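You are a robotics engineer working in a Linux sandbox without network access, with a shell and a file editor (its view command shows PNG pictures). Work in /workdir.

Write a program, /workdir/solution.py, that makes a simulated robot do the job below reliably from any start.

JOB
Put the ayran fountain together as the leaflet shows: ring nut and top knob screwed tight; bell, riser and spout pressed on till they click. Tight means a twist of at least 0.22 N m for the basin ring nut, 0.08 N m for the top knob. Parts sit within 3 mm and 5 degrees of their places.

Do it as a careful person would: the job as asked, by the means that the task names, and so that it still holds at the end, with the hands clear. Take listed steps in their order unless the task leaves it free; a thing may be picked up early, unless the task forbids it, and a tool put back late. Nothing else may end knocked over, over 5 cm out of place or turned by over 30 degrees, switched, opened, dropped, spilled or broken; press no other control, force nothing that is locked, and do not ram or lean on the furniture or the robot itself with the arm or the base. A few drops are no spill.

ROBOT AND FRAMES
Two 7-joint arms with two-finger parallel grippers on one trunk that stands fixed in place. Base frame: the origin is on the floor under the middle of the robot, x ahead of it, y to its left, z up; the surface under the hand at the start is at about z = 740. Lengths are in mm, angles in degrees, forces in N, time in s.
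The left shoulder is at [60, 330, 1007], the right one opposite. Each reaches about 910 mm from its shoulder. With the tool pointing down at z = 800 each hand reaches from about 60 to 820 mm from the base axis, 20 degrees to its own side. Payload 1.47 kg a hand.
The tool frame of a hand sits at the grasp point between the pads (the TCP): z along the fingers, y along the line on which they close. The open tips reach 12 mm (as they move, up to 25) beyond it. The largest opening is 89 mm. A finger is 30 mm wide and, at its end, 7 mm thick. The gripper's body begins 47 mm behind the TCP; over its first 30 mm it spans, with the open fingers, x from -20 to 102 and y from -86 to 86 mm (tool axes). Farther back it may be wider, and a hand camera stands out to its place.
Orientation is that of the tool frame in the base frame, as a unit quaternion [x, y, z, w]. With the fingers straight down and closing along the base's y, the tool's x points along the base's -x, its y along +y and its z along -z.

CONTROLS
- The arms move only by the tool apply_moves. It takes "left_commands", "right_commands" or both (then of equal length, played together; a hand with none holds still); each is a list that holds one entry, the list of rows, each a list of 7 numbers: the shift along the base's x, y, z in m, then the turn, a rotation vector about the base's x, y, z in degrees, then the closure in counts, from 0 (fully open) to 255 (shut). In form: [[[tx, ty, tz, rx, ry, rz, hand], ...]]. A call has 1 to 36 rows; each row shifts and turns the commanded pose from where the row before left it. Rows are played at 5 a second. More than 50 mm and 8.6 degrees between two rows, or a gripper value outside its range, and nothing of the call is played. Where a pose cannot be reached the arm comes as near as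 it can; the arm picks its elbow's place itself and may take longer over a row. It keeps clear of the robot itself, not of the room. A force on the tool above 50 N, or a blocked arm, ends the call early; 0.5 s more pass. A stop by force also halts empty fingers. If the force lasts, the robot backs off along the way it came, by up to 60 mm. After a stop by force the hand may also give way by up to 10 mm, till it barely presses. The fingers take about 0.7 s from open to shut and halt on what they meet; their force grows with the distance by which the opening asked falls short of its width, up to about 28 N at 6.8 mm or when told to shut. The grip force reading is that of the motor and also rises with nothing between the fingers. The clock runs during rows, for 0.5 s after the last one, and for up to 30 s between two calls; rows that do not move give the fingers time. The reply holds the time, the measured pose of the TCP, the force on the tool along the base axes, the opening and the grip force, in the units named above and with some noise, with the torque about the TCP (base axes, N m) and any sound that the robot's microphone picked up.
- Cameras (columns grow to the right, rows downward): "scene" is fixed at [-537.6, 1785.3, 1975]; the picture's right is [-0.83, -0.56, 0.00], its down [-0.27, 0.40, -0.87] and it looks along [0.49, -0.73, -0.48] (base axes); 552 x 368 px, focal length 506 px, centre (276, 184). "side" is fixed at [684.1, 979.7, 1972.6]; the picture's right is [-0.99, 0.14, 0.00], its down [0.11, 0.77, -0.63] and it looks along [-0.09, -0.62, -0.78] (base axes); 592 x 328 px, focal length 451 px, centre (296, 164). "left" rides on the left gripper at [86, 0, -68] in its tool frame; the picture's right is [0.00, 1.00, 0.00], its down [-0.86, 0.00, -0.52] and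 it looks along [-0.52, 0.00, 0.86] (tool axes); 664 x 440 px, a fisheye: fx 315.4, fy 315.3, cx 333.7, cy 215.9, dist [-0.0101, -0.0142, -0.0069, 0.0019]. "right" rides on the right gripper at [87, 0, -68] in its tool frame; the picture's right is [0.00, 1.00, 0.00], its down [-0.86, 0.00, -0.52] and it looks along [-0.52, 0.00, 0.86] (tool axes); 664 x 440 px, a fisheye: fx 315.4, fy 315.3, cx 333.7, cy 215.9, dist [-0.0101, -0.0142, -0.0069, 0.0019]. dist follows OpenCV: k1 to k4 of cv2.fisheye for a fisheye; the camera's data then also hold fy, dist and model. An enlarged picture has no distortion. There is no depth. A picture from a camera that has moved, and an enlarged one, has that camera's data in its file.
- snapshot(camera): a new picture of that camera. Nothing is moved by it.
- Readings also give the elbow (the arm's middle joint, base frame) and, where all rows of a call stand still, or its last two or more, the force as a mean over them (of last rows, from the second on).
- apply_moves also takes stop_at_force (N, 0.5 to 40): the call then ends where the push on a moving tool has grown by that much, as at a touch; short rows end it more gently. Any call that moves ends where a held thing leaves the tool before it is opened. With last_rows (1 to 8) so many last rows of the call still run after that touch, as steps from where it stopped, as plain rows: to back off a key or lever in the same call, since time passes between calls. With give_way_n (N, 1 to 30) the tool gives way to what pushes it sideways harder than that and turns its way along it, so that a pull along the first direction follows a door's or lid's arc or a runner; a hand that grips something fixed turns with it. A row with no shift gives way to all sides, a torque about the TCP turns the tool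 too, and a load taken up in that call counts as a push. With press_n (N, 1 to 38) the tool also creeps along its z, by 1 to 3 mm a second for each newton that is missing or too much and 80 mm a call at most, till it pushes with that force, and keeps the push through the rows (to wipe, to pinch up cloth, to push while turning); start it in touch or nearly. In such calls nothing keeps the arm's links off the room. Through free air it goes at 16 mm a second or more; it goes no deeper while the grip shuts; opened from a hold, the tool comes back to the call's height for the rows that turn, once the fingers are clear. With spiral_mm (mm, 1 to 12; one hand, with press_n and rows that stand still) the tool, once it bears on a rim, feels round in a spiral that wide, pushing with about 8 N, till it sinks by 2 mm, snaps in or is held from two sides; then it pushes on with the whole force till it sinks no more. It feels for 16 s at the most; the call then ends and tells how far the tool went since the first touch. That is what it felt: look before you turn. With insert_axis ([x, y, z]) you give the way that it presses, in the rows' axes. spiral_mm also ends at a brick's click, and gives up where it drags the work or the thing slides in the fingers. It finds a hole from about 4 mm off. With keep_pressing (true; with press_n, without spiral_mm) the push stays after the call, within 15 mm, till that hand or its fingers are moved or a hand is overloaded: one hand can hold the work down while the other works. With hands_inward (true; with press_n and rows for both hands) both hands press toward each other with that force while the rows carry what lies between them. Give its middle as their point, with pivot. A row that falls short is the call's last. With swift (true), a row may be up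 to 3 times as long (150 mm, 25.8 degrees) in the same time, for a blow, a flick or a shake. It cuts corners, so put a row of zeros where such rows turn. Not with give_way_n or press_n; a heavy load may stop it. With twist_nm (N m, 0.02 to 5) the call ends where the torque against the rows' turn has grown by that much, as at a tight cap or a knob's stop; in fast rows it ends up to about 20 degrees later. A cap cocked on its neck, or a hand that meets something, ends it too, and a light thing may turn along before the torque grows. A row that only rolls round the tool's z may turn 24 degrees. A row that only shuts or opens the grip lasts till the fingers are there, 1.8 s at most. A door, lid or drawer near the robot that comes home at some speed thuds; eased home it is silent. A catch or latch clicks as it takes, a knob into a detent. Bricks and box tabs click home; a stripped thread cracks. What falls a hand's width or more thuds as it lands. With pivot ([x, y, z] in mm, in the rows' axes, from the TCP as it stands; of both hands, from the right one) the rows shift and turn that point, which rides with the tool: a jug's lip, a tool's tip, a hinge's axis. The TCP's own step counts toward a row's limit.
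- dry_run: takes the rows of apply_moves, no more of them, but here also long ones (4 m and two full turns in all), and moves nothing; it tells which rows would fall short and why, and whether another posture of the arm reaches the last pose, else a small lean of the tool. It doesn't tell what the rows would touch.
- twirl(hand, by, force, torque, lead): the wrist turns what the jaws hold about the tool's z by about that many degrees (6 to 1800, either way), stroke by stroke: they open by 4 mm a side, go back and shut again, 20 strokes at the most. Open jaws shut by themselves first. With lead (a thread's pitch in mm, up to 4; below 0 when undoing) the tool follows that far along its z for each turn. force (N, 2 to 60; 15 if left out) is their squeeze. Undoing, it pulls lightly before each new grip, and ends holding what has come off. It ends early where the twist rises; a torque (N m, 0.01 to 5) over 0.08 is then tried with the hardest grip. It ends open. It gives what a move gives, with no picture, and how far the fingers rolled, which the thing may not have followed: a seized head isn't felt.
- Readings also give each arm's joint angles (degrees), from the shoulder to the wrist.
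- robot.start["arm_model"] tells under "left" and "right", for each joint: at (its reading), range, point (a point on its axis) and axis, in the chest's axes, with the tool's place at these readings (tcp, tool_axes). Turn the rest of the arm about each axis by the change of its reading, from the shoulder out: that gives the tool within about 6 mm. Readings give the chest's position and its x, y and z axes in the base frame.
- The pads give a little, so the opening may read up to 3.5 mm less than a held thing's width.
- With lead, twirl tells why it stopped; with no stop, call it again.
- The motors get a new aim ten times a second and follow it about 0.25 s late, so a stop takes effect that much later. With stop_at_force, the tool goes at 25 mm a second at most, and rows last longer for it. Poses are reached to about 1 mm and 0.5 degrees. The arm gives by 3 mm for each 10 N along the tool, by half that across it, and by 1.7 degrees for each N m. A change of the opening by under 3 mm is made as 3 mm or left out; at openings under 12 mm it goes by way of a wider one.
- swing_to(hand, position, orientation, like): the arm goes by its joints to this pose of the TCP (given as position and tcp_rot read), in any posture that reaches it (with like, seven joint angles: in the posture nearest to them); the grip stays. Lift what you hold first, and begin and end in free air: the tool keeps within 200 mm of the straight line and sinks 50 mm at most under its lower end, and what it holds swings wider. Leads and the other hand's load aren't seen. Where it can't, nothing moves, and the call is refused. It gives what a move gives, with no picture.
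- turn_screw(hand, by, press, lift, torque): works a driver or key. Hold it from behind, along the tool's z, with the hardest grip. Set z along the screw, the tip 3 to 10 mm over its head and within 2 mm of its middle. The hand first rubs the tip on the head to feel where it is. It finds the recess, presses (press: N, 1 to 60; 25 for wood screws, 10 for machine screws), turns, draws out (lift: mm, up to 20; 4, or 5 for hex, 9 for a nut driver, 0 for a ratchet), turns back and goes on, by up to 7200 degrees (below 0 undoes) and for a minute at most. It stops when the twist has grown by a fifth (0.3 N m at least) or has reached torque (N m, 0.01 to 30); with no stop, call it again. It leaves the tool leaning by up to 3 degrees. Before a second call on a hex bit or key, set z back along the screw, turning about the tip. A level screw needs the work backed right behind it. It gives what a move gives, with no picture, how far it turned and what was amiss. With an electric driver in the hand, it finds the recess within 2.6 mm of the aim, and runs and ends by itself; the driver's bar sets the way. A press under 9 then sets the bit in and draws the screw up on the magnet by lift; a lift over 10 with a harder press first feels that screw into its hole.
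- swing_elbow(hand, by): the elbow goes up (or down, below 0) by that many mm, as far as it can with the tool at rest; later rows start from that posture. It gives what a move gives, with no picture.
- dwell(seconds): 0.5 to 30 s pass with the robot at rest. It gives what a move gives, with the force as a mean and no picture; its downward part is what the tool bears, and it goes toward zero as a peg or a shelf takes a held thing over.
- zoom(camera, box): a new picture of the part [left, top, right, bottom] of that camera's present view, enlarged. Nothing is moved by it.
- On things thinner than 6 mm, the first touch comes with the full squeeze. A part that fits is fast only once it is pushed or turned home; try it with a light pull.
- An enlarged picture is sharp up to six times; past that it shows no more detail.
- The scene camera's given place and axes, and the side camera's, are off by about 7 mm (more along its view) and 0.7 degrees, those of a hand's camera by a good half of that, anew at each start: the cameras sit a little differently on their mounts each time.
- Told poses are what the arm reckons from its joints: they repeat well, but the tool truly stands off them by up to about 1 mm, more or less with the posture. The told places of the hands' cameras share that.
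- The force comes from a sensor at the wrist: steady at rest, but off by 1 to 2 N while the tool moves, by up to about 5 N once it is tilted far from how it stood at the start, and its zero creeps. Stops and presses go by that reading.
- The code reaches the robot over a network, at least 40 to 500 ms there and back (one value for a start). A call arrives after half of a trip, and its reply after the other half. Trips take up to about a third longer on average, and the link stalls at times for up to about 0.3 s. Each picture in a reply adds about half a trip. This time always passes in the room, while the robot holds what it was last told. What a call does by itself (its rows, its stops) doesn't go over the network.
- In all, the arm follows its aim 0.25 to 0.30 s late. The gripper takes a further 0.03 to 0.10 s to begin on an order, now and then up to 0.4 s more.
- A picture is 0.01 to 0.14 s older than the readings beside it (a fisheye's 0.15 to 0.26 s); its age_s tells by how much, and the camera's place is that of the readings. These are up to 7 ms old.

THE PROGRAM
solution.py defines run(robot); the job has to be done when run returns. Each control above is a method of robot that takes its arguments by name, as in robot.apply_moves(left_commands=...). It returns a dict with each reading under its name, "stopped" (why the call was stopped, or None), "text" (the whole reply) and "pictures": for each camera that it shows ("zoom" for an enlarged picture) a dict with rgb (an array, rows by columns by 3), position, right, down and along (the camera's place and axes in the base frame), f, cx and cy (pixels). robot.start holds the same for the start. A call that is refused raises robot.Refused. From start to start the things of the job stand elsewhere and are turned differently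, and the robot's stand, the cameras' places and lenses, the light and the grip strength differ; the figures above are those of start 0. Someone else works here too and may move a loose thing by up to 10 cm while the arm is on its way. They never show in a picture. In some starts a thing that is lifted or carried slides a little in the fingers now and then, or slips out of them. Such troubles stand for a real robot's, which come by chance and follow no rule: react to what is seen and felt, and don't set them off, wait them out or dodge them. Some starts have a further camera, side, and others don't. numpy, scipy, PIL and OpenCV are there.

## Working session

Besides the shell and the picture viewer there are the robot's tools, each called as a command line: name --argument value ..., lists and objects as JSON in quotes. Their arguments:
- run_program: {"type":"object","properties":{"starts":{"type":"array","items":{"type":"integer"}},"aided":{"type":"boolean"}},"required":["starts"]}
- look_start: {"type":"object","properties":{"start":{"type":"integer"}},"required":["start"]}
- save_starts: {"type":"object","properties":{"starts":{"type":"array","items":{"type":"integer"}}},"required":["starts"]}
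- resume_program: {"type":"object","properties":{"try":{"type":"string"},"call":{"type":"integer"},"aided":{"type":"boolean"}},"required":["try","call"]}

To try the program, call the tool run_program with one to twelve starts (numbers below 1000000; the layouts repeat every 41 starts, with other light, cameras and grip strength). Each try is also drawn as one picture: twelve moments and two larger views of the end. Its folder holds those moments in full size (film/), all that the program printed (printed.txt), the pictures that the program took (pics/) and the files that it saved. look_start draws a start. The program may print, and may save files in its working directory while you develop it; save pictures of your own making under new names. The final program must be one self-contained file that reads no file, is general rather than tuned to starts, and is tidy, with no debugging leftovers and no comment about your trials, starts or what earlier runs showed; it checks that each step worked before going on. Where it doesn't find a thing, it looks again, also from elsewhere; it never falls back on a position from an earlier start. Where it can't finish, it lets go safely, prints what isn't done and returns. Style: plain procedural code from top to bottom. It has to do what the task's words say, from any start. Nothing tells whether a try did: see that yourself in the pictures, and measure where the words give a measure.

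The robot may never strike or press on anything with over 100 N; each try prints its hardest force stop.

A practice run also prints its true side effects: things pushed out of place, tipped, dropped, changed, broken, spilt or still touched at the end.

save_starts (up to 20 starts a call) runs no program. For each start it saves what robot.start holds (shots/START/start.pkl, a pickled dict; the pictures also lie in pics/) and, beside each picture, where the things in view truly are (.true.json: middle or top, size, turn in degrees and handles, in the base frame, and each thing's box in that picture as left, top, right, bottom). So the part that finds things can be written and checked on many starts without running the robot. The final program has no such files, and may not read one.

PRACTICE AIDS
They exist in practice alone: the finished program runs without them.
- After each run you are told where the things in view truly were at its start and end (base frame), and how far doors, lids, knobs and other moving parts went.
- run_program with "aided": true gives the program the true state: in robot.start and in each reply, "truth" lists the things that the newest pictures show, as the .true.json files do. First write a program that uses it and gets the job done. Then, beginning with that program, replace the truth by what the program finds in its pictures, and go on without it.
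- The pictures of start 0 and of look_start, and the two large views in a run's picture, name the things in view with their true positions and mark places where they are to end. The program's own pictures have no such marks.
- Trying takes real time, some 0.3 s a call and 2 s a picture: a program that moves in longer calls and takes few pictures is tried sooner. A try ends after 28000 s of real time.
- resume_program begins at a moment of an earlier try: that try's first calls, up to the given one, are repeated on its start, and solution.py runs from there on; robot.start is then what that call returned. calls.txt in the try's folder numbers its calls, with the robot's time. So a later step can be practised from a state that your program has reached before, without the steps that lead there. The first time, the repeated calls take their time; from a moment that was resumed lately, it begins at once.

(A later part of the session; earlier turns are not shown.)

run_program --starts '[70,115,78,84,85,47,50,54,57,61,67,81]'

```text
start 70: the program ran to its end; ended at 1068 s after 472 calls; force stops 0; side effects: none; picture: runs/041_start70/film.png
truly, at the start (base frame, mm): fountain base middle [688.0, 87.0, 788.0], turned -89.0 degrees; basin gasket middle [548.0, -31.0, 744.0], turned 114.0 degrees; copper basin middle [713.0, 329.0, 770.0], turned -87.0 degrees; pump impeller middle [548.0, 195.0, 749.0], turned -124.0 degrees; foam dish middle [758.0, -274.0, 756.0], turned -14.0 degrees; basin ring nut middle [357.0, 334.0, 748.0], turned -111.0 degrees; pump bell middle [474.0, 64.0, 770.0], turned 147.0 degrees; riser tube middle [879.0, -151.0, 753.0], turned 163.0 degrees; twin spout middle [524.0, -231.0, 754.0], turned -108.0 degrees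; top knob middle [558.0, 102.0, 751.0], turned 127.0 degrees
truly, at the end (base frame, mm): fountain base middle [641.0, 90.0, 788.0], turned -91.0 degrees; basin gasket middle [641.0, 89.0, 794.0], turned 98.0 degrees; copper basin middle [641.0, 90.0, 829.0], turned -103.0 degrees; pump impeller middle [640.0, 89.0, 831.0], turned -96.0 degrees; foam dish middle [641.0, 89.0, 899.0], turned 23.0 degrees; basin ring nut middle [641.0, 90.0, 810.0], turned -152.0 degrees; pump bell middle [641.0, 89.0, 832.0], turned 153.0 degrees; riser tube middle [641.0, 89.0, 893.0], turned -117.0 degrees; twin spout middle [641.0, 89.0, 943.0], turned 120.0 degrees; top knob middle [641.0, 89.0, 966.0], turned -120.0 degrees
The fountain is put together.

start 115: the program ran to its end; ended at 2100 s after 938 calls; force stops 0; side effects: none; picture: runs/041_start115/film.png
truly, at the start (base frame, mm): fountain base middle [619.0, 64.0, 788.0], turned 179.0 degrees; basin gasket middle [494.0, 293.0, 744.0], turned 142.0 degrees; copper basin middle [757.0, 305.0, 770.0], turned 99.0 degrees; pump impeller middle [776.0, 92.0, 749.0], turned 171.0 degrees; foam dish middle [688.0, -373.0, 756.0], turned -138.0 degrees; basin ring nut middle [475.0, -93.0, 748.0], turned -122.0 degrees; pump bell middle [481.0, -189.0, 770.0], turned -176.0 degrees; riser tube middle [581.0, -143.0, 753.0], turned -131.0 degrees; twin spout middle [781.0, -53.0, 754.0], turned 8.0 degrees; top knob middle [414.0, 2.0, 751.0], turned 117.0 degrees; tube stand middle [705.0, -175.0, 751.0], turned -90.0 degrees
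truly, at the end (base frame, mm): fountain base middle [619.0, 64.0, 788.0], turned 179.0 degrees; basin gasket middle [619.0, 65.0, 794.0], turned 108.0 degrees; copper basin middle [620.0, 65.0, 829.0], turned 85.0 degrees; pump impeller middle [619.0, 64.0, 831.0], turned 84.0 degrees; foam dish middle [618.0, 65.0, 901.0], turned -132.0 degrees; basin ring nut middle [619.0, 64.0, 810.0], turned -121.0 degrees; pump bell middle [619.0, 64.0, 834.0], turned 34.0 degrees; riser tube middle [619.0, 64.0, 895.0], turned 87.0 degrees; twin spout middle [619.0, 64.0, 945.0], turned -14.0 degrees; top knob middle [619.0, 64.0, 967.0], turned 99.0 degrees; tube stand middle [705.0, -175.0, 751.0], turned -90.0 degrees; leaflet middle [977.0, -111.0, 873.0], turned -92.0 degrees
Starting over: the knob is not fast
Starting over: the knob is not fast
Starting over: the fingers missed the knob
Starting over: the knob does not sit in its place
DEV TIME CAP ['base', 'gasket', 'basin', 'ring nut', 'impeller', 'bell', 'riser', 'dish', 'spout']

start 78: the program ran to its end; ended at 1465 s after 648 calls; force stops 0; side effects: none; picture: runs/041_start78/film.png
truly, at the start (base frame, mm): fountain base middle [548.0, 105.0, 788.0], turned -9.0 degrees; basin gasket middle [828.0, 29.0, 744.0], turned 7.0 degrees; copper basin middle [741.0, 388.0, 770.0], turned -124.0 degrees; pump impeller middle [473.0, 382.0, 749.0], turned -9.0 degrees; foam dish middle [728.0, -279.0, 756.0], turned 140.0 degrees; basin ring nut middle [546.0, 289.0, 748.0], turned 145.0 degrees; pump bell middle [520.0, -252.0, 770.0], turned -132.0 degrees; riser tube middle [758.0, 176.0, 753.0], turned -175.0 degrees; twin spout middle [412.0, -165.0, 754.0], turned -178.0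 degrees; top knob middle [676.0, 113.0, 751.0], turned -66.0 degrees
truly, at the end (base frame, mm): fountain base middle [548.0, 105.0, 788.0], turned -9.0 degrees; basin gasket middle [548.0, 105.0, 794.0], turned -10.0 degrees; copper basin middle [549.0, 105.0, 829.0], turned -154.0 degrees; pump impeller middle [548.0, 105.0, 831.0], turned -15.0 degrees; foam dish middle [549.0, 105.0, 900.0], turned -166.0 degrees; basin ring nut middle [548.0, 105.0, 810.0], turned 126.0 degrees; pump bell middle [548.0, 105.0, 833.0], turned -77.0 degrees; riser tube middle [548.0, 105.0, 894.0], turned -103.0 degrees; twin spout middle [401.0, -22.0, 754.0], turned -176.0 degrees; top knob middle [595.0, -57.0, 752.0], turned 84.0 degrees
Starting over: the dish slipped out of the fingers
Starting over: the knob slipped out of the fingers
Starting over: the spout slipped out of the fingers
Starting over: the spout is not where it was
Starting over: the spout is not where it was
Starting over: the spout is not where it was
Starting over: the spout is not where it was
Starting over: the spout is not where it was
Starting over: the spout is not where it was
Starting over: the spout is not where it was
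Not mounted: spout, knob

start 84: the program ran to its end; ended at 1461 s after 652 calls; force stops 0; side effects: none; picture: runs/041_start84/film.png
truly, at the start (base frame, mm): fountain base middle [696.0, 44.0, 788.0], turned -123.0 degrees; basin gasket middle [414.0, -69.0, 744.0], turned -85.0 degrees; copper basin middle [675.0, 343.0, 770.0], turned -126.0 degrees; pump impeller middle [455.0, 224.0, 749.0], turned -50.0 degrees; foam dish middle [668.0, -264.0, 756.0], turned -10.0 degrees; basin ring nut middle [403.0, 439.0, 748.0], turned -132.0 degrees; pump bell middle [525.0, -88.0, 770.0], turned -180.0 degrees; riser tube middle [408.0, -335.0, 753.0], turned 4.0 degrees; twin spout middle [418.0, -216.0, 754.0], turned 54.0 degrees; top knob middle [497.0, 140.0, 751.0], turned 109.0 degrees; tube stand middle [655.0, -125.0, 751.0], turned -90.0 degrees
truly, at the end (base frame, mm): fountain base middle [630.0, 74.0, 788.0], turned -131.0 degrees; basin gasket middle [630.0, 74.0, 794.0], turned -26.0 degrees; copper basin middle [631.0, 74.0, 829.0], turned -143.0 degrees; pump impeller middle [630.0, 74.0, 831.0], turned -39.0 degrees; foam dish middle [631.0, 74.0, 899.0], turned 68.0 degrees; basin ring nut middle [630.0, 74.0, 810.0], turned -153.0 degrees; pump bell middle [630.0, 74.0, 833.0], turned -161.0 degrees; riser tube middle [630.0, 74.0, 893.0], turned -102.0 degrees; twin spout middle [630.0, 74.0, 943.0], turned 154.0 degrees; top knob middle [475.0, 24.0, 750.0], turned 9.0 degrees
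Starting over: the fingers missed the knob
Starting over: the fingers missed the knob
Starting over: the ring nut slipped out of the fingers
Starting over: the knob slipped out of the fingers
Starting over: no room to take the knob
Starting over: the knob is not where it was
Starting over: no room to take the knob
Starting over: no room to take the knob
Starting over: no room to take the knob
Starting over: no room to take the knob
Not mounted: knob

start 85: the program ran to its end; ended at 1139 s after 491 calls; force stops 0; side effects: none; picture: runs/041_start85/film.png
truly, at the start (base frame, mm): fountain base middle [607.0, 49.0, 788.0], turned -93.0 degrees; basin gasket middle [543.0, 294.0, 744.0], turned -99.0 degrees; copper basin middle [735.0, 352.0, 770.0], turned -1.0 degrees; pump impeller middle [404.0, 238.0, 749.0], turned -102.0 degrees; foam dish middle [349.0, -235.0, 756.0], turned -81.0 degrees; basin ring nut middle [764.0, 62.0, 748.0], turned 119.0 degrees; pump bell middle [385.0, 20.0, 770.0], turned 5.0 degrees; riser tube middle [478.0, 186.0, 753.0], turned 53.0 degrees; twin spout middle [532.0, -103.0, 754.0], turned -160.0 degrees; top knob middle [744.0, -210.0, 751.0], turned 122.0 degrees; tube stand middle [655.0, -125.0, 751.0], turned -90.0 degrees
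truly, at the end (base frame, mm): fountain base middle [607.0, 49.0, 788.0], turned -93.0 degrees; basin gasket middle [607.0, 49.0, 794.0], turned -131.0 degrees; copper basin middle [607.0, 48.0, 829.0], turned -31.0 degrees; pump impeller middle [423.0, 198.0, 752.0], turned 116.0 degrees; foam dish middle [349.0, -235.0, 756.0], turned -81.0 degrees; basin ring nut middle [607.0, 49.0, 810.0], turned 175.0 degrees; pump bell middle [385.0, 20.0, 770.0], turned 5.0 degrees; riser tube middle [308.0, 167.0, 753.0], turned 13.0 degrees; twin spout middle [532.0, -103.0, 754.0], turned -160.0 degrees; top knob middle [744.0, -210.0, 751.0], turned 122.0 degrees
Starting over: the ring nut slipped out of the fingers
Starting over: the impeller slipped out of the fingers
Starting over: the impeller is nowhere to be seen
Starting over: the impeller is nowhere to be seen
Starting over: the impeller is nowhere to be seen
Starting over: the impeller is nowhere to be seen
Starting over: the impeller is nowhere to be seen
Starting over: the impeller is nowhere to be seen
Starting over: the impeller is nowhere to be seen
Starting over: the impeller is nowhere to be seen
Not mounted: impeller, bell, riser, dish, spout, knob

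start 47: the program ran to its end; ended at 1108 s after 529 calls; force stops 0; side effects: none; picture: runs/041_start47/film.png
truly, at the start (base frame, mm): fountain base middle [747.0, 136.0, 788.0], turned -53.0 degrees; basin gasket middle [425.0, 104.0, 744.0], turned 170.0 degrees; copper basin middle [720.0, 410.0, 770.0], turned -168.0 degrees; pump impeller middle [588.0, 235.0, 749.0], turned 21.0 degrees; foam dish middle [698.0, -197.0, 756.0], turned -93.0 degrees; basin ring nut middle [500.0, 67.0, 748.0], turned 66.0 degrees; pump bell middle [560.0, -185.0, 770.0], turned 173.0 degrees; riser tube middle [501.0, -24.0, 753.0], turned 70.0 degrees; twin spout middle [477.0, -146.0, 754.0], turned 82.0 degrees; top knob middle [817.0, -175.0, 751.0], turned -141.0 degrees; tube stand middle [705.0, -75.0, 751.0], turned -90.0 degrees
truly, at the end (base frame, mm): fountain base middle [641.0, 103.0, 788.0], turned -47.0 degrees; basin gasket middle [641.0, 103.0, 794.0], turned -86.0 degrees; copper basin middle [641.0, 104.0, 829.0], turned 163.0 degrees; pump impeller middle [641.0, 103.0, 831.0], turned 39.0 degrees; foam dish middle [641.0, 103.0, 900.0], turned -152.0 degrees; basin ring nut middle [641.0, 103.0, 810.0], turned 98.0 degrees; pump bell middle [641.0, 103.0, 833.0], turned -102.0 degrees; riser tube middle [641.0, 103.0, 894.0], turned -172.0 degrees; twin spout middle [641.0, 103.0, 944.0], turned 109.0 degrees; top knob middle [641.0, 103.0, 966.0], turned -157.0 degrees
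Starting over: the fingers missed the ring nut
The fountain is put together.

start 50: the program ran to its end; ended at 1227 s after 457 calls; force stops 0; side effects: none; picture: runs/041_start50/film.png
truly, at the start (base frame, mm): fountain base middle [635.0, 24.0, 788.0], turned -90.0 degrees; basin gasket middle [389.0, 49.0, 744.0], turned 64.0 degrees; copper basin middle [707.0, 239.0, 770.0], turned 92.0 degrees; pump impeller middle [460.0, 410.0, 749.0], turned -177.0 degrees; foam dish middle [752.0, -342.0, 756.0], turned -74.0 degrees; basin ring nut middle [584.0, 417.0, 748.0], turned 127.0 degrees; pump bell middle [557.0, -232.0, 770.0], turned 108.0 degrees; riser tube middle [660.0, -221.0, 753.0], turned -108.0 degrees; twin spout middle [397.0, -201.0, 754.0], turned 124.0 degrees; top knob middle [786.0, -41.0, 751.0], turned 46.0 degrees
truly, at the end (base frame, mm): fountain base middle [614.0, 36.0, 788.0], turned -86.0 degrees; basin gasket middle [614.0, 36.0, 794.0], turned 123.0 degrees; copper basin middle [614.0, 36.0, 829.0], turned 77.0 degrees; pump impeller middle [614.0, 36.0, 831.0], turned 94.0 degrees; foam dish middle [614.0, 36.0, 900.0], turned -51.0 degrees; basin ring nut middle [614.0, 36.0, 810.0], turned 63.0 degrees; pump bell middle [614.0, 36.0, 833.0], turned 142.0 degrees; riser tube middle [614.0, 36.0, 894.0], turned -179.0 degrees; twin spout middle [614.0, 36.0, 944.0], turned 102.0 degrees; top knob middle [614.0, 36.0, 966.0], turned -166.0 degrees
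The fountain is put together.

start 54: the program ran to its end; ended at 961 s after 447 calls; force stops 0; side effects: none; picture: runs/041_start54/film.png
truly, at the start (base frame, mm): fountain base middle [605.0, -50.0, 788.0], turned -90.0 degrees; basin gasket middle [442.0, 239.0, 744.0], turned 16.0 degrees; copper basin middle [635.0, 209.0, 770.0], turned -176.0 degrees; pump impeller middle [400.0, 63.0, 749.0], turned -109.0 degrees; foam dish middle [405.0, -396.0, 756.0], turned -174.0 degrees; basin ring nut middle [551.0, 415.0, 748.0], turned 113.0 degrees; pump bell middle [429.0, -25.0, 770.0], turned -179.0 degrees; riser tube middle [545.0, -181.0, 753.0], turned 136.0 degrees; twin spout middle [769.0, -127.0, 754.0], turned -102.0 degrees; top knob middle [726.0, -251.0, 751.0], turned 103.0 degrees; tube stand middle [655.0, -225.0, 751.0], turned -90.0 degrees
truly, at the end (base frame, mm): fountain base middle [579.0, -15.0, 788.0], turned -89.0 degrees; basin gasket middle [579.0, -15.0, 794.0], turned 17.0 degrees; copper basin middle [578.0, -15.0, 829.0], turned 155.0 degrees; pump impeller middle [579.0, -15.0, 831.0], turned -97.0 degrees; foam dish middle [579.0, -15.0, 900.0], turned -147.0 degrees; basin ring nut middle [579.0, -15.0, 810.0], turned 57.0 degrees; pump bell middle [579.0, -15.0, 833.0], turned 141.0 degrees; riser tube middle [579.0, -15.0, 894.0], turned 140.0 degrees; twin spout middle [579.0, -15.0, 944.0], turned 86.0 degrees; top knob middle [579.0, -15.0, 966.0], turned 162.0 degrees
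The fountain is put together.

start 57: the program ran to its end; ended at 1231 s after 502 calls; force stops 0; side effects: none; picture: runs/041_start57/film.png
truly, at the start (base frame, mm): fountain base middle [723.0, 83.0, 788.0], turned 0.0 degrees; basin gasket middle [481.0, 83.0, 744.0], turned -28.0 degrees; copper basin middle [690.0, 364.0, 770.0], turned -111.0 degrees; pump impeller middle [450.0, 382.0, 749.0], turned -36.0 degrees; foam dish middle [685.0, -269.0, 756.0], turned 133.0 degrees; basin ring nut middle [436.0, 488.0, 748.0], turned 50.0 degrees; pump bell middle [479.0, 208.0, 770.0], turned -56.0 degrees; riser tube middle [524.0, -41.0, 753.0], turned -91.0 degrees; twin spout middle [767.0, -90.0, 754.0], turned 136.0 degrees; top knob middle [451.0, -187.0, 751.0], turned 169.0 degrees
truly, at the end (base frame, mm): fountain base middle [644.0, 99.0, 788.0], turned -3.0 degrees; basin gasket middle [644.0, 100.0, 794.0], turned 17.0 degrees; copper basin middle [645.0, 99.0, 829.0], turned -126.0 degrees; pump impeller middle [645.0, 99.0, 831.0], turned -95.0 degrees; foam dish middle [645.0, 99.0, 900.0], turned 157.0 degrees; basin ring nut middle [644.0, 99.0, 810.0], turned 7.0 degrees; pump bell middle [644.0, 99.0, 833.0], turned -81.0 degrees; riser tube middle [644.0, 99.0, 894.0], turned -153.0 degrees; twin spout middle [644.0, 99.0, 944.0], turned 106.0 degrees; top knob middle [644.0, 99.0, 966.0], turned -150.0 degrees
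Starting over: the dish slipped out of the fingers
Starting over: the dish slipped out of the fingers
The fountain is put together.

start 61: the program ran to its end; ended at 960 s after 430 calls; force stops 0; side effects: none; picture: runs/041_start61/film.png
truly, at the start (base frame, mm): fountain base middle [712.0, 194.0, 788.0], turned 1.0 degrees; basin gasket middle [438.0, 471.0, 744.0], turned -152.0 degrees; copper basin middle [725.0, 425.0, 770.0], turned -88.0 degrees; pump impeller middle [454.0, 290.0, 749.0], turned 151.0 degrees; foam dish middle [577.0, -241.0, 756.0], turned -10.0 degrees; basin ring nut middle [568.0, 389.0, 748.0], turned -91.0 degrees; pump bell middle [575.0, 83.0, 770.0], turned -77.0 degrees; riser tube middle [456.0, 184.0, 753.0], turned 105.0 degrees; twin spout middle [336.0, -101.0, 754.0], turned -106.0 degrees; top knob middle [853.0, -122.0, 751.0], turned -4.0 degrees; tube stand middle [655.0, -25.0, 751.0], turned -90.0 degrees
truly, at the end (base frame, mm): fountain base middle [675.0, 201.0, 788.0], turned -3.0 degrees; basin gasket middle [674.0, 201.0, 794.0], turned 163.0 degrees; copper basin middle [675.0, 202.0, 829.0], turned -104.0 degrees; pump impeller middle [675.0, 201.0, 831.0], turned 175.0 degrees; foam dish middle [675.0, 201.0, 900.0], turned 1.0 degrees; basin ring nut middle [675.0, 201.0, 810.0], turned -113.0 degrees; pump bell middle [675.0, 201.0, 833.0], turned -127.0 degrees; riser tube middle [675.0, 201.0, 894.0], turned -117.0 degrees; twin spout middle [675.0, 201.0, 944.0], turned 118.0 degrees; top knob middle [675.0, 201.0, 966.0], turned -163.0 degrees
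The fountain is put together.

start 67: the program ran to its end; ended at 991 s after 457 calls; force stops 0; side effects: none; picture: runs/041_start67/film.png
truly, at the start (base frame, mm): fountain base middle [464.0, 20.0, 788.0], turned 176.0 degrees; basin gasket middle [688.0, 144.0, 744.0], turned -110.0 degrees; copper basin middle [675.0, 323.0, 770.0], turned -91.0 degrees; pump impeller middle [498.0, 269.0, 749.0], turned -108.0 degrees; foam dish middle [803.0, -245.0, 756.0], turned -57.0 degrees; basin ring nut middle [353.0, 196.0, 748.0], turned -124.0 degrees; pump bell middle [665.0, -309.0, 770.0], turned 168.0 degrees; riser tube middle [510.0, 160.0, 753.0], turned -80.0 degrees; twin spout middle [478.0, -255.0, 754.0], turned -124.0 degrees; top knob middle [657.0, 43.0, 751.0], turned -61.0 degrees; tube stand middle [655.0, -125.0, 751.0], turned -90.0 degrees
truly, at the end (base frame, mm): fountain base middle [464.0, 20.0, 788.0], turned 176.0 degrees; basin gasket middle [464.0, 19.0, 794.0], turned -50.0 degrees; copper basin middle [464.0, 19.0, 829.0], turned -121.0 degrees; pump impeller middle [463.0, 19.0, 831.0], turned 177.0 degrees; foam dish middle [464.0, 19.0, 900.0], turned -110.0 degrees; basin ring nut middle [464.0, 20.0, 810.0], turned -150.0 degrees; pump bell middle [464.0, 20.0, 833.0], turned -150.0 degrees; riser tube middle [464.0, 20.0, 894.0], turned -95.0 degrees; twin spout middle [464.0, 20.0, 944.0], turned 95.0 degrees; top knob middle [464.0, 20.0, 966.0], turned -154.0 degrees
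The fountain is put together.

start 81: the program ran to its end; ended at 1001 s after 449 calls; force stops 0; side effects: none; picture: runs/041_start81/film.png
truly, at the start (base frame, mm): fountain base middle [737.0, 1.0, 788.0], turned 177.0 degrees; basin gasket middle [494.0, -89.0, 744.0], turned 138.0 degrees; copper basin middle [716.0, 410.0, 770.0], turned 161.0 degrees; pump impeller middle [516.0, 440.0, 749.0], turned -161.0 degrees; foam dish middle [660.0, -388.0, 756.0], turned -155.0 degrees; basin ring nut middle [474.0, 68.0, 748.0], turned -77.0 degrees; pump bell middle [411.0, -243.0, 770.0], turned -33.0 degrees; riser tube middle [573.0, 46.0, 753.0], turned 46.0 degrees; twin spout middle [516.0, -277.0, 754.0], turned -1.0 degrees; top knob middle [586.0, -201.0, 751.0], turned -116.0 degrees
truly, at the end (base frame, mm): fountain base middle [650.0, 148.0, 788.0], turned 160.0 degrees; basin gasket middle [650.0, 149.0, 794.0], turned -148.0 degrees; copper basin middle [651.0, 149.0, 829.0], turned 130.0 degrees; pump impeller middle [650.0, 148.0, 831.0], turned 158.0 degrees; foam dish middle [650.0, 148.0, 900.0], turned -143.0 degrees; basin ring nut middle [650.0, 148.0, 810.0], turned -79.0 degrees; pump bell middle [650.0, 148.0, 833.0], turned -27.0 degrees; riser tube middle [650.0, 148.0, 894.0], turned 107.0 degrees; twin spout middle [650.0, 148.0, 944.0], turned 96.0 degrees; top knob middle [650.0, 148.0, 966.0], turned -156.0 degrees
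The fountain is put together.
```

```bash
cd /workdir; cp solution.py /tmp/sol_041.py
for d in runs/041_start*; do echo ${d#runs/041_} $(grep -o "^[0-9]* .*heard: [a-z, ]*" $d/log.txt | sed 's/ t.*heard://' | tr '\n' ';'); done; for s in 70 115 47 50 54 57 61 67 81; do echo "$s: $(grep '^GRIP' runs/041_start$s/log.txt | head -11 | sed -E 's/GRIP [0-9]+ calls ([0-9]+) felt \[ *([-0-9.]+) +([-0-9.]+) *\] tool \[ *([-0-9.]+) +([-0-9.]+) *\]/\1:\2,\3/' | awk -F'[:,]' '{printf "%d:%.1f,%.1f ",$1-5,$2,$3}')"; done
```

```text
start115 194 snap;233 snap;299 snap;381 pop;396 snap;405 pop;421 snap;429 pop;444 snap;454 pop;
start47 268 snap;309 snap;378 snap;
start50 198 snap;241 snap;312 snap;
start54 185 snap;228 snap;298 snap;
start57 185 snap;228 snap;367 snap;
start61 180 snap;222 snap;287 snap;
start67 200 snap;247 snap;318 snap;
start70 216 snap;258 snap;331 snap;
start78 100 thud ;312 snap;352 snap;392 thud ;
start81 176 snap;219 snap;286 snap;363 pop;378 snap;
start84 230 thud ;322 snap;367 snap;436 snap;484 thud ;
start85 176 thud ;
70: 2:-0.2,-0.1 1:-0.1,0.2 1:0.1,0.0 4:0.2,0.2 1:0.3,0.2 1:0.2,0.1 3:0.4,0.3 1:-0.1,-0.0 1:0.0,0.0 1:0.1,0.1 1:0.2,0.1 
115: 5:0.1,0.0 4:0.2,-0.2 3:0.2,0.1 2:-0.3,-0.2 1:-0.3,-0.2 3:0.1,0.0 2:-0.1,-0.1 5:-0.0,-0.0 1:0.1,0.1 1:-0.1,-0.1 1:0.0,0.0 
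47: 3:-0.2,-0.1 1:-0.0,0.0 3:0.4,0.3 1:0.0,0.0 1:-0.2,-0.2 3:0.4,0.3 4:-0.2,-0.2 1:0.1,0.1 1:-0.3,-0.3 2:0.2,0.2 3:0.3,0.2 
50: 2:0.1,0.0 1:0.0,-0.1 3:0.0,0.0 3:0.2,0.1 1:-0.1,-0.1 1:0.2,0.1 2:0.2,0.1 2:-0.0,-0.0 1:-0.3,-0.1 1:0.1,0.1 1:-0.1,-0.1 
54: 2:-0.3,-0.2 3:-0.1,0.1 1:-0.1,-0.0 1:0.3,0.1 1:0.1,0.1 1:0.1,0.0 4:0.1,0.0 4:0.0,0.0 1:-0.0,-0.0 1:0.1,0.1 3:0.1,0.1 
57: 2:0.1,0.1 1:0.1,-0.1 1:-0.1,-0.1 1:0.1,0.1 1:0.3,0.2 1:-0.1,-0.1 1:-0.1,-0.1 1:-0.1,-0.1 1:0.1,0.1 1:0.2,0.1 1:-0.1,-0.1 
61: 1:-0.0,-0.0 2:0.1,-0.1 1:0.1,0.1 1:0.2,0.2 4:-0.2,-0.2 1:0.1,0.1 1:-0.1,-0.1 4:0.1,0.1 2:0.0,0.0 1:0.2,0.2 1:0.1,0.1 
67: 1:-0.1,-0.0 4:0.1,-0.2 1:0.0,0.0 1:0.0,0.0 1:0.1,0.1 1:0.1,0.1 1:0.1,0.0 1:0.2,0.1 1:0.1,0.1 1:0.1,0.1 2:0.3,0.1 
81: 1:0.0,0.0 1:0.2,-0.2 3:0.1,0.1 2:-0.2,-0.2 1:0.1,0.1 1:-0.3,-0.3 2:0.0,0.0 2:-0.0,-0.0 3:-0.1,-0.1 3:-0.1,-0.1 1:-0.2,-0.2 
```

```bash
cd /workdir && ls && wc -l src/*.py
```

```text
pics
runs
shots
solution.py
src
start0
tools
  120 src/10_const.py
   82 src/20_geom.py
  153 src/30_motion.py
  221 src/40_vision.py
   50 src/50_camera.py
  235 src/60_plan.py
  268 src/70_handle.py
   91 src/75_survey.py
  276 src/80_build.py
  125 src/xlib.py
 1621 total
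```

```bash
cd /workdir && cat src/10_const.py src/20_geom.py src/30_motion.py
```

```text
"""Put the ayran fountain together as its leaflet shows.

The parts are found and measured by fitting their outlines to the pictures of the
hand cameras.  The left hand builds; the right hand fetches what the left cannot
reach and turns the parts that lie on their sides.  Lengths are in mm, angles in
degrees, forces in N, and a pose is a 4 x 4 matrix in the robot's base frame.
"""
from itertools import product
from types import SimpleNamespace

import cv2
import numpy as np
from scipy.spatial import cKDTree
from scipy.spatial.transform import Rotation

TABLE = 740.0
X, Y, Z = np.eye(3)
BUILDER, HELPER = "left", "right"
SIDE = {"left": 1, "right": -1}

# ---------------------------------------------------------------- the things
# The leaflet's origin is the middle of its lower edge; its sheet leans back along this direction.
UP_THE_SHEET = np.array([np.sin(0.5), 0, np.cos(0.5)])

# A thing's z axis is the fountain's axis and its origin the middle of its underside.
# "profile" is its half section as (radius, height); "rods" are (from, to, radius),
# repeated "fold" times round the axis; a rod without thickness is a plain edge.
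# "lobes" are the number and depth of the ribs round it, and "spins" the turns about its axis
# that a fit tries out.
# "grip" is the thickness between the pads and the stretch of the axis that they may cover.
# "seat" is the height of the underside in the finished fountain, "host" the part that takes
# it, and "entry" how far above its seat it meets that part.  A part either "clicks" home, or
# has a "thread" (its length, and the twist in N m to tighten it with), or just rests there.
# "lying" is the tilt of the axis and the height of the origin for a part on its side, and
# "share" the height up to which the helper's fingers may cover it when they hand it over.
# "ends" are the heights of two faces by which a lying part can be taken as well, and how far
# short of its axis the finger tips then stay.
THINGS = {
    "base": dict(
        profile=[(0, 0), (85, 0), (85, 48), (83, 50), (74, 50), (74, 59), (66, 59), (66, 50),
                 (14, 50), (14, 78.4), (12.2, 82.4), (3.5, 82.4), (3.5, 96), (0, 96)],
        colour="blue", grip=(28, 61, 78), seat=0),
    "shaft": dict(
        profile=[(0, 82), (2.9, 82), (2.9, 95.5), (0, 95.5)],
        rods=[((2.8, -2.5, 96), (2.8, 2.5, 96), 0), ((3, -2.5, 82.5), (3, 2.5, 82.5), 0),
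              ((2.8, 2.8, 83), (2.8, 2.8, 95), 0)],
        fold=4),
    "gasket": dict(
        profile=[(15.8, 0), (26, 0), (26, 9), (15.8, 9), (14.6, 7.8), (14.6, 1.2)],
        colour="red", grip=(52, 0, 9), seat=50, host="base", entry=32.4),
    "basin": dict(
        profile=[(15, 0), (79, 0), (105.3, 59.2), (101, 59.5), (80.4, 4.1), (15, 2.9)],
        colour="copper", grip=(4, 0, 60), seat=59, host="base", entry=23.4),
    "ring nut": dict(
        profile=[(15.5, 0), (20.1, 0), (20.4, 0.3), (20.4, 15.6), (20.1, 15.9), (15.5, 15.9), (14.5, 14.9), (14.5, 1)],
        lobes=(12, 0.55), spins=(0, 7.5, 15, 22.5), colour="black", grip=(42.6, 1, 15.7),
        seat=62.5, host="base", entry=20, thread=(6, 0.3)),
    "impeller": dict(
        profile=[(0, 0), (8.5, 0), (8.5, 17), (7.5, 18), (0, 18)],
        rods=[((3.4, -3.4, 18.1), (3.4, 3.4, 18.1), 0), ((19, -1.5, 8.7), (19, 1.5, 8.7), 0),
              ((9, 1.5, 8.7), (19, 1.5, 8.7), 0), ((9, -1.5, 8.7), (19, -1.5, 8.7), 0)],
        fold=4, colour="green", grip=(17, 8.7, 17), seat=82.5, host="base", entry=13.5),
    "bell": dict(
        profile=[(22, 0), (26.5, 0), (26.5, 45), (13, 45), (13, 61), (10, 61), (8.6, 59.6),
                 (8.6, 45), (0, 45), (0, 42), (22, 42)],
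        colour="grey", grip=(26, 45, 61), seat=62.5, host="impeller", entry=38, clicks=True),
    "riser": dict(
        profile=[(6.9, 0), (7.2, 0), (8.3, 1.5), (8.3, 32), (14.5, 32), (14.5, 36), (8.3, 36), (8.3, 90),
                 (7.2, 92), (6.9, 92)],
        colour="grey", grip=(16.4, 36, 72), seat=108, host="bell", entry=16, clicks=True,
        lying=(96.5, 18.2), share=29, ends=(32, 36, 10.2)),
    "dish": dict(
        profile=[(8.9, 0), (35.7, 0), (55.5, 21.5), (53, 21.5), (34.5, 2.5), (12.5, 2.5), (12.5, 31.6),
                 (10.1, 31.6), (8.9, 30.4)],
        colour="copper", grip=(25, 9, 31), seat=144, host="riser", entry=56),
    "spout": dict(
        profile=[(9.9, 0), (14, 0), (14, 24), (12, 26), (3, 26), (3, 34.5), (2, 36), (0, 36), (0, 14),
                 (8.6, 14), (8.6, 1.3)],
        rods=[((0, 14, 21.2), (0, 24.5, 27.2), 3.9), ((0, 26, 27.8), (0, 36.3, 24.6), 3.9),
              ((0, 38.6, 21), (0, 41, 10), 3.9)],
        fold=2, spins=range(-28, 29, 7), colour="brass", grip=(28, 0, 26), seat=186, host="riser", entry=14, clicks=True,
        lying=(90, 14), share=10, ends=(0, 36, -4)),
    "knob": dict(
        profile=[(4.3, 0), (10.1, 0), (10.6, 0.5), (10.6, 11.5), (10.5, 16), (7, 21), (3, 24.1), (2, 28), (0, 28),
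                 (0, 10), (3.3, 10), (3.3, 1)],
        lobes=(10, 0.4), spins=(0, 9, 18, 27), colour="brass", grip=(22.8, 0, 12),
        seat=212, host="spout", entry=10, thread=(6, 0.12), lying=(90, 11.3), share=5, ends=(0, 28, -3.5)),
    "stand": dict(
        profile=[(0, 3), (14, 3), (14, 21), (10.2, 21), (9.2, 20), (9.2, 4), (0, 4)],
        rods=[((35, -35, 3), (35, 0, 3), 0), ((35, 0, 3), (35, 35, 3), 0)],
        fold=4, colour="grey"),
    "leaflet": dict(
        profile=[],
        rods=[(w * UP_THE_SHEET - 210 * Y, w * UP_THE_SHEET + 210 * Y, 0) for w in (0, 7, 95)]
        + [(y * Y, y * Y + 150 * UP_THE_SHEET, 0) for y in (-210, -201, -100.5, 0, 100.5, 201, 210)]),
}
ORDER = ["gasket", "basin", "ring nut", "impeller", "bell", "riser", "dish", "spout", "knob"]
SEARCH_ORDER = ["leaflet", "base", "basin", "dish", "gasket", "impeller", "spout", "knob", "ring nut", "stand",
                "bell", "riser"]
LOOKOUTS = [(HELPER, 570, -80), (HELPER, 570, -330), (BUILDER, 570, 80), (BUILDER, 570, 330),
            (BUILDER, 440, 200), (BUILDER, 640, 220), (HELPER, 440, -200), (HELPER, 640, -220)]
FAIR, SURE = 0.3, 0.55
SWIVELS = (0, -2, 2, -5, 5, -9, 9, -13, 13, -17, 17, -22, 22, -27, 27, -32, 32)
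HUES = {"red": 2, "copper": 18, "brass": 41, "green": 133, "blue": 219}

# Straight stretches of the open fingers' outline as the hand's own camera sees it (tool frame).
FINGER_EDGES = [((9.2, 44.6, 11.38), (-9.5, 44.6, 11.38)), ((-15.2, 44.6, 4.9), (-15.2, 44.6, -23.7)),
                ((13, 51.5, 12.2), (13, 48, 12.2)), ((15, 51.8, 7.7), (15, 51.8, -4.7)),
                ((8, 58, -2.4), (8, 58, -22.5)), ((7, 65.78, -34.8), (7, 71.81, -40.99))]
OPEN = 88.8
# The force (N) with which the top of the fountain and the hand resist a millimetre of offset between them.
SWAY = 2.0

job = SimpleNamespace()


class Trouble(Exception):
    """A step did not go as planned."""


# ------------------------------------------------------------------ geometry
def unit(v):
    return v / np.linalg.norm(v, axis=-1, keepdims=True)


def dot(a, b):
    return (a * b).sum(-1, keepdims=True)


def pose(position=(0, 0, 0), axes=np.eye(3)):
    result = np.eye(4)
    result[:3, :3], result[:3, 3] = axes, position
    return result


def turn(axis, degrees):
    return pose(axes=Rotation.from_rotvec(np.multiply(axis, degrees), degrees=True).as_matrix())


def aimed(position, z, x):
    """The pose with this z axis and its x axis as near to x as can be."""
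    z = unit(np.asarray(z, float))
    x = unit(x - z * (x @ z))
    return pose(position, np.c_[x, np.cross(z, x), z])


def inverse(frame):
    return pose(-frame[:3, 3] @ frame[:3, :3], frame[:3, :3].T)


def carry(frame, points):
    """Points given in a frame (or in each of a stack of frames), in the frame's parent."""
    return np.asarray(points) @ np.swapaxes(frame[..., :3, :3], -1, -2) + (
        frame[:3, 3] if frame.ndim == 2 else frame[:, None, :3, 3])


def shifted(frame, shift):
    return pose(shift) @ frame


def apart(a, b):
    return np.linalg.norm(a[:3, 3] - b[:3, 3])


def turn_between(a, b):
    """The rotation vector that takes pose a's axes to pose b's."""
    return Rotation.from_matrix(b[:3, :3] @ a[:3, :3].T).as_rotvec(degrees=True)


def angle(a, b):
    return np.degrees(np.arccos(np.clip(dot(a, b)[..., 0], -1, 1)))


def heading(v):
    return np.degrees(np.arctan2(v[1], v[0]))


def height(name):
    return max((z for _, z in THINGS[name]["profile"]), default=0)


def middle(name, frame):
    return carry(frame, Z * height(name) / 2)


def rods_of(name):
    fold = THINGS[name].get("fold", 1)
    return [(carry(turn(Z, 360 * k / fold), a), carry(turn(Z, 360 * k / fold), b), radius)
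            for k in range(fold) for a, b, radius in THINGS[name].get("rods", [])]


def resting(name, spot, yaw, lying):
    """The pose of a thing that stands or lies on the spot with its middle over it."""
    tilt, rise = THINGS[name]["lying"] if lying else (0, 0)
    frame = turn(Z, yaw) @ turn(Y, tilt)
    return shifted(frame, [*(spot[:2] - middle(name, frame)[:2]), spot[2] + rise])


def lies(frame):
    return abs(frame[2, 2]) < 0.5


# ------------------------------------------------------------------ the arms
def call(control, **arguments):
    reply = getattr(job.robot, control)(**arguments)
    if "left_position" in reply:
        job.reading = reply
    heard = reply["text"].partition("heard:")[2].partition("\n")[0]
    job.loose = max(0, job.loose + heard.count("pop") - heard.count("snap"))
    return reply


def tool(hand):
    return pose(job.reading[hand + "_position"], Rotation.from_quat(job.reading[hand + "_tcp_rot"]).as_matrix())


def force(hand):
    return np.array(job.reading[hand + "_wrist_force"])


def joints(hand):
    return job.reading[hand + "_joint angles"]


def width(hand):
    return job.reading[hand + "_gripper_width"]


def tip(opening):
    """How far the finger tips reach beyond the TCP."""
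    return np.sqrt(50 ** 2 - (opening / 2 - 11) ** 2) - 25


def hand_boxes(opening):
    """The hand as boxes (low corner, high corner) in its tool frame."""
    inner, end = opening / 2, tip(opening)
    knuckle = 53 + 0.37 * opening
    finger = [((-15, inner, end - 42), (15, inner + 7.5, end)), ((-8, inner, end - 45), (8, inner + 14, end - 11)),
              ((-14, inner, end - 62), (14, inner + 22, end - 39)), ((-8, inner, end - 95), (8, knuckle, end - 56))]
    mirrored = [((a[0], -b[1], a[2]), (b[0], -a[1], b[2])) for a, b in finger]
    body = [((-24, -51, -90), (24, 51, -47)), ((-38, -51, -185), (38, 51, -90)), ((-48, -51, -260), (48, 51, -185)),
            ((-56, -20, -120), (-30, 20, -83)), ((40, -14, -100), (106, 14, -66))]
    return np.array(finger + mirrored + body, float)


def posture(hand, positions, along):
    """The elbow-up arm that has its TCP at these positions and its tool along these directions.

    Returns the wrist, its distance from the shoulder, the forearm's direction, and the
    direction across the tool from which the last joint counts its roll.
    """
    flange = positions - 247 * along - job.shoulder[hand]
    forearm = unit(flange * (1, 1, 0))
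    for _ in range(4):
        outward = unit(forearm - along * dot(forearm, along))
        wrist = flange - 76 * outward
        stretch = np.linalg.norm(wrist, axis=-1, keepdims=True)
        dip = np.arccos(np.clip((stretch ** 2 + 351.2 ** 2 - 297.7 ** 2) / (2 * stretch * 351.2), -1, 1)) + 0.222
        line = wrist / stretch
        forearm = line * np.cos(dip) - unit(Z - line * line[..., 2:]) * np.sin(dip)
    return wrist + job.shoulder[hand], stretch[..., 0], forearm, outward


def roll_of(hand, frames):
    outward = posture(hand, frames[..., :3, 3], frames[..., :3, 2])[3]
    return np.degrees(np.arctan2(dot(outward, frames[..., :3, 1]), dot(outward, frames[..., :3, 0])))[..., 0]


def strain(hand, frames):
    """How near the poses bring the arm to its limits; it cannot be relied on from 1 up."""
    _, stretch, forearm, _ = posture(hand, frames[..., :3, 3], frames[..., :3, 2])
    bend = angle(forearm, frames[..., :3, 2])
    nearness = [(stretch - 590) / 50, (260 - stretch) / 50, (40 - bend) / 20, (bend - 105) / 20,
                (np.abs(roll_of(hand, frames)) - 105) / 40]
    return np.clip(np.max(nearness, axis=0), 0, None)


def rolled(hand, position, along, roll):
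    """The tool pose with the last joint at about this roll; at 0 the camera is on the far side."""
    return aimed(position, along, posture(hand, position, along)[3]) @ turn(Z, -roll)


def glide(hand, start, goal, first_roll):
    """Poses along a straight line, turning the way that the last joint allows."""
    last_roll = roll_of(hand, goal)
    span = max(np.linalg.norm(goal[:3, 3] - start[:3, 3]) / 28,
               (abs(last_roll - first_roll) + angle(start[:3, 2], goal[:3, 2])) / 5)
    parts = np.linspace(0, 1, int(span) + 3)[1:]
    parts = 0.5 * parts + 0.25 * (1 - np.cos(np.pi * parts))
    blends = [start + t * (goal - start) for t in parts]
    return [rolled(hand, blend[:3, 3], unit(blend[:3, 2]), first_roll + t * (last_roll - first_roll))
            for t, blend in zip(parts, blends)]


def present_roll(hand):
    joint = joints(hand)[6] * SIDE[hand]
    roll = roll_of(hand, tool(hand))
    return roll + 360 * round((joint - roll) / 360)


def elbow_up_joints(hand, frame):
    """Roughly the joint angles that hold the tool at this pose with the elbow on top."""
    wrist, _, forearm, _ = posture(hand, frame[:3, 3], frame[:3, 2])
    ahead = unit((wrist - job.shoulder[hand]) * (1, 1, 0))
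    aside, elbow = np.cross(Z, ahead), wrist - 351.2 * forearm - job.shoulder[hand]
    lean = heading((elbow[2], elbow @ ahead)) - 5
    twist = heading((frame[:3, 2] @ np.cross(aside, forearm), frame[:3, 2] @ aside))
    return (-SIDE[hand] * heading(ahead), lean, 0, angle(unit(elbow), forearm), -SIDE[hand] * twist,
            angle(forearm, frame[:3, 2]), SIDE[hand] * roll_of(hand, frame))


def rows_through(hand, frames, longest=40):
    rows = []
    for a, b in zip([tool(hand), *frames], frames):
        shift, rotation = b[:3, 3] - a[:3, 3], turn_between(a, b)
        count = int(max(np.linalg.norm(shift) / longest, np.linalg.norm(rotation) / 8.4)) + 1
        rows += [[*(shift / 1000 / count), *(rotation / count)]] * count
    return rows


def play(hand, rows, rest=0, **options):
    """Play rows of shift and turn, then rest for some rows; returns the last reply."""
    rows = [[*map(float, row), job.closure[hand]] for row in rows + [[0] * 6] * rest]
    for first in range(0, len(rows), 36):
        reply = call("apply_moves", **{hand + "_commands": [rows[first:first + 36]]}, **options)
        if reply["stopped"]:
            break
    return reply


def line(hand, goal, step=20, rest=1, **options):
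    return play(hand, rows_through(hand, [goal], step), rest, **options)


def settle(hand, goal, tolerance=0.45):
    """Work the last bit of error out of the tool's pose; the joints stick a little."""
    for _ in range(5):
        error = np.r_[goal[:3, 3] - tool(hand)[:3, 3], turn_between(tool(hand), goal)]
        if np.linalg.norm(error * (1, 1, 0.5, 0.6, 0.6, 0.2)) < tolerance:
            return
        play(hand, [list(0.7 * error * (1e-3, 1e-3, 1e-3, 1, 1, 1))], 2)


def swing(hand, goal, like):
    """Go to the goal by the joints, in the posture nearest to these angles."""
    call("swing_to", hand=hand, position=goal[:3, 3].tolist(), like=[float(joint) for joint in like],
         orientation=Rotation.from_matrix(goal[:3, :3]).as_quat().tolist())


def set_opening(hand, opening):
    job.closure[hand] = int(np.clip(round((OPEN - opening) / 0.349), 0, 255))
    play(hand, [], 1)
    return width(hand)
```

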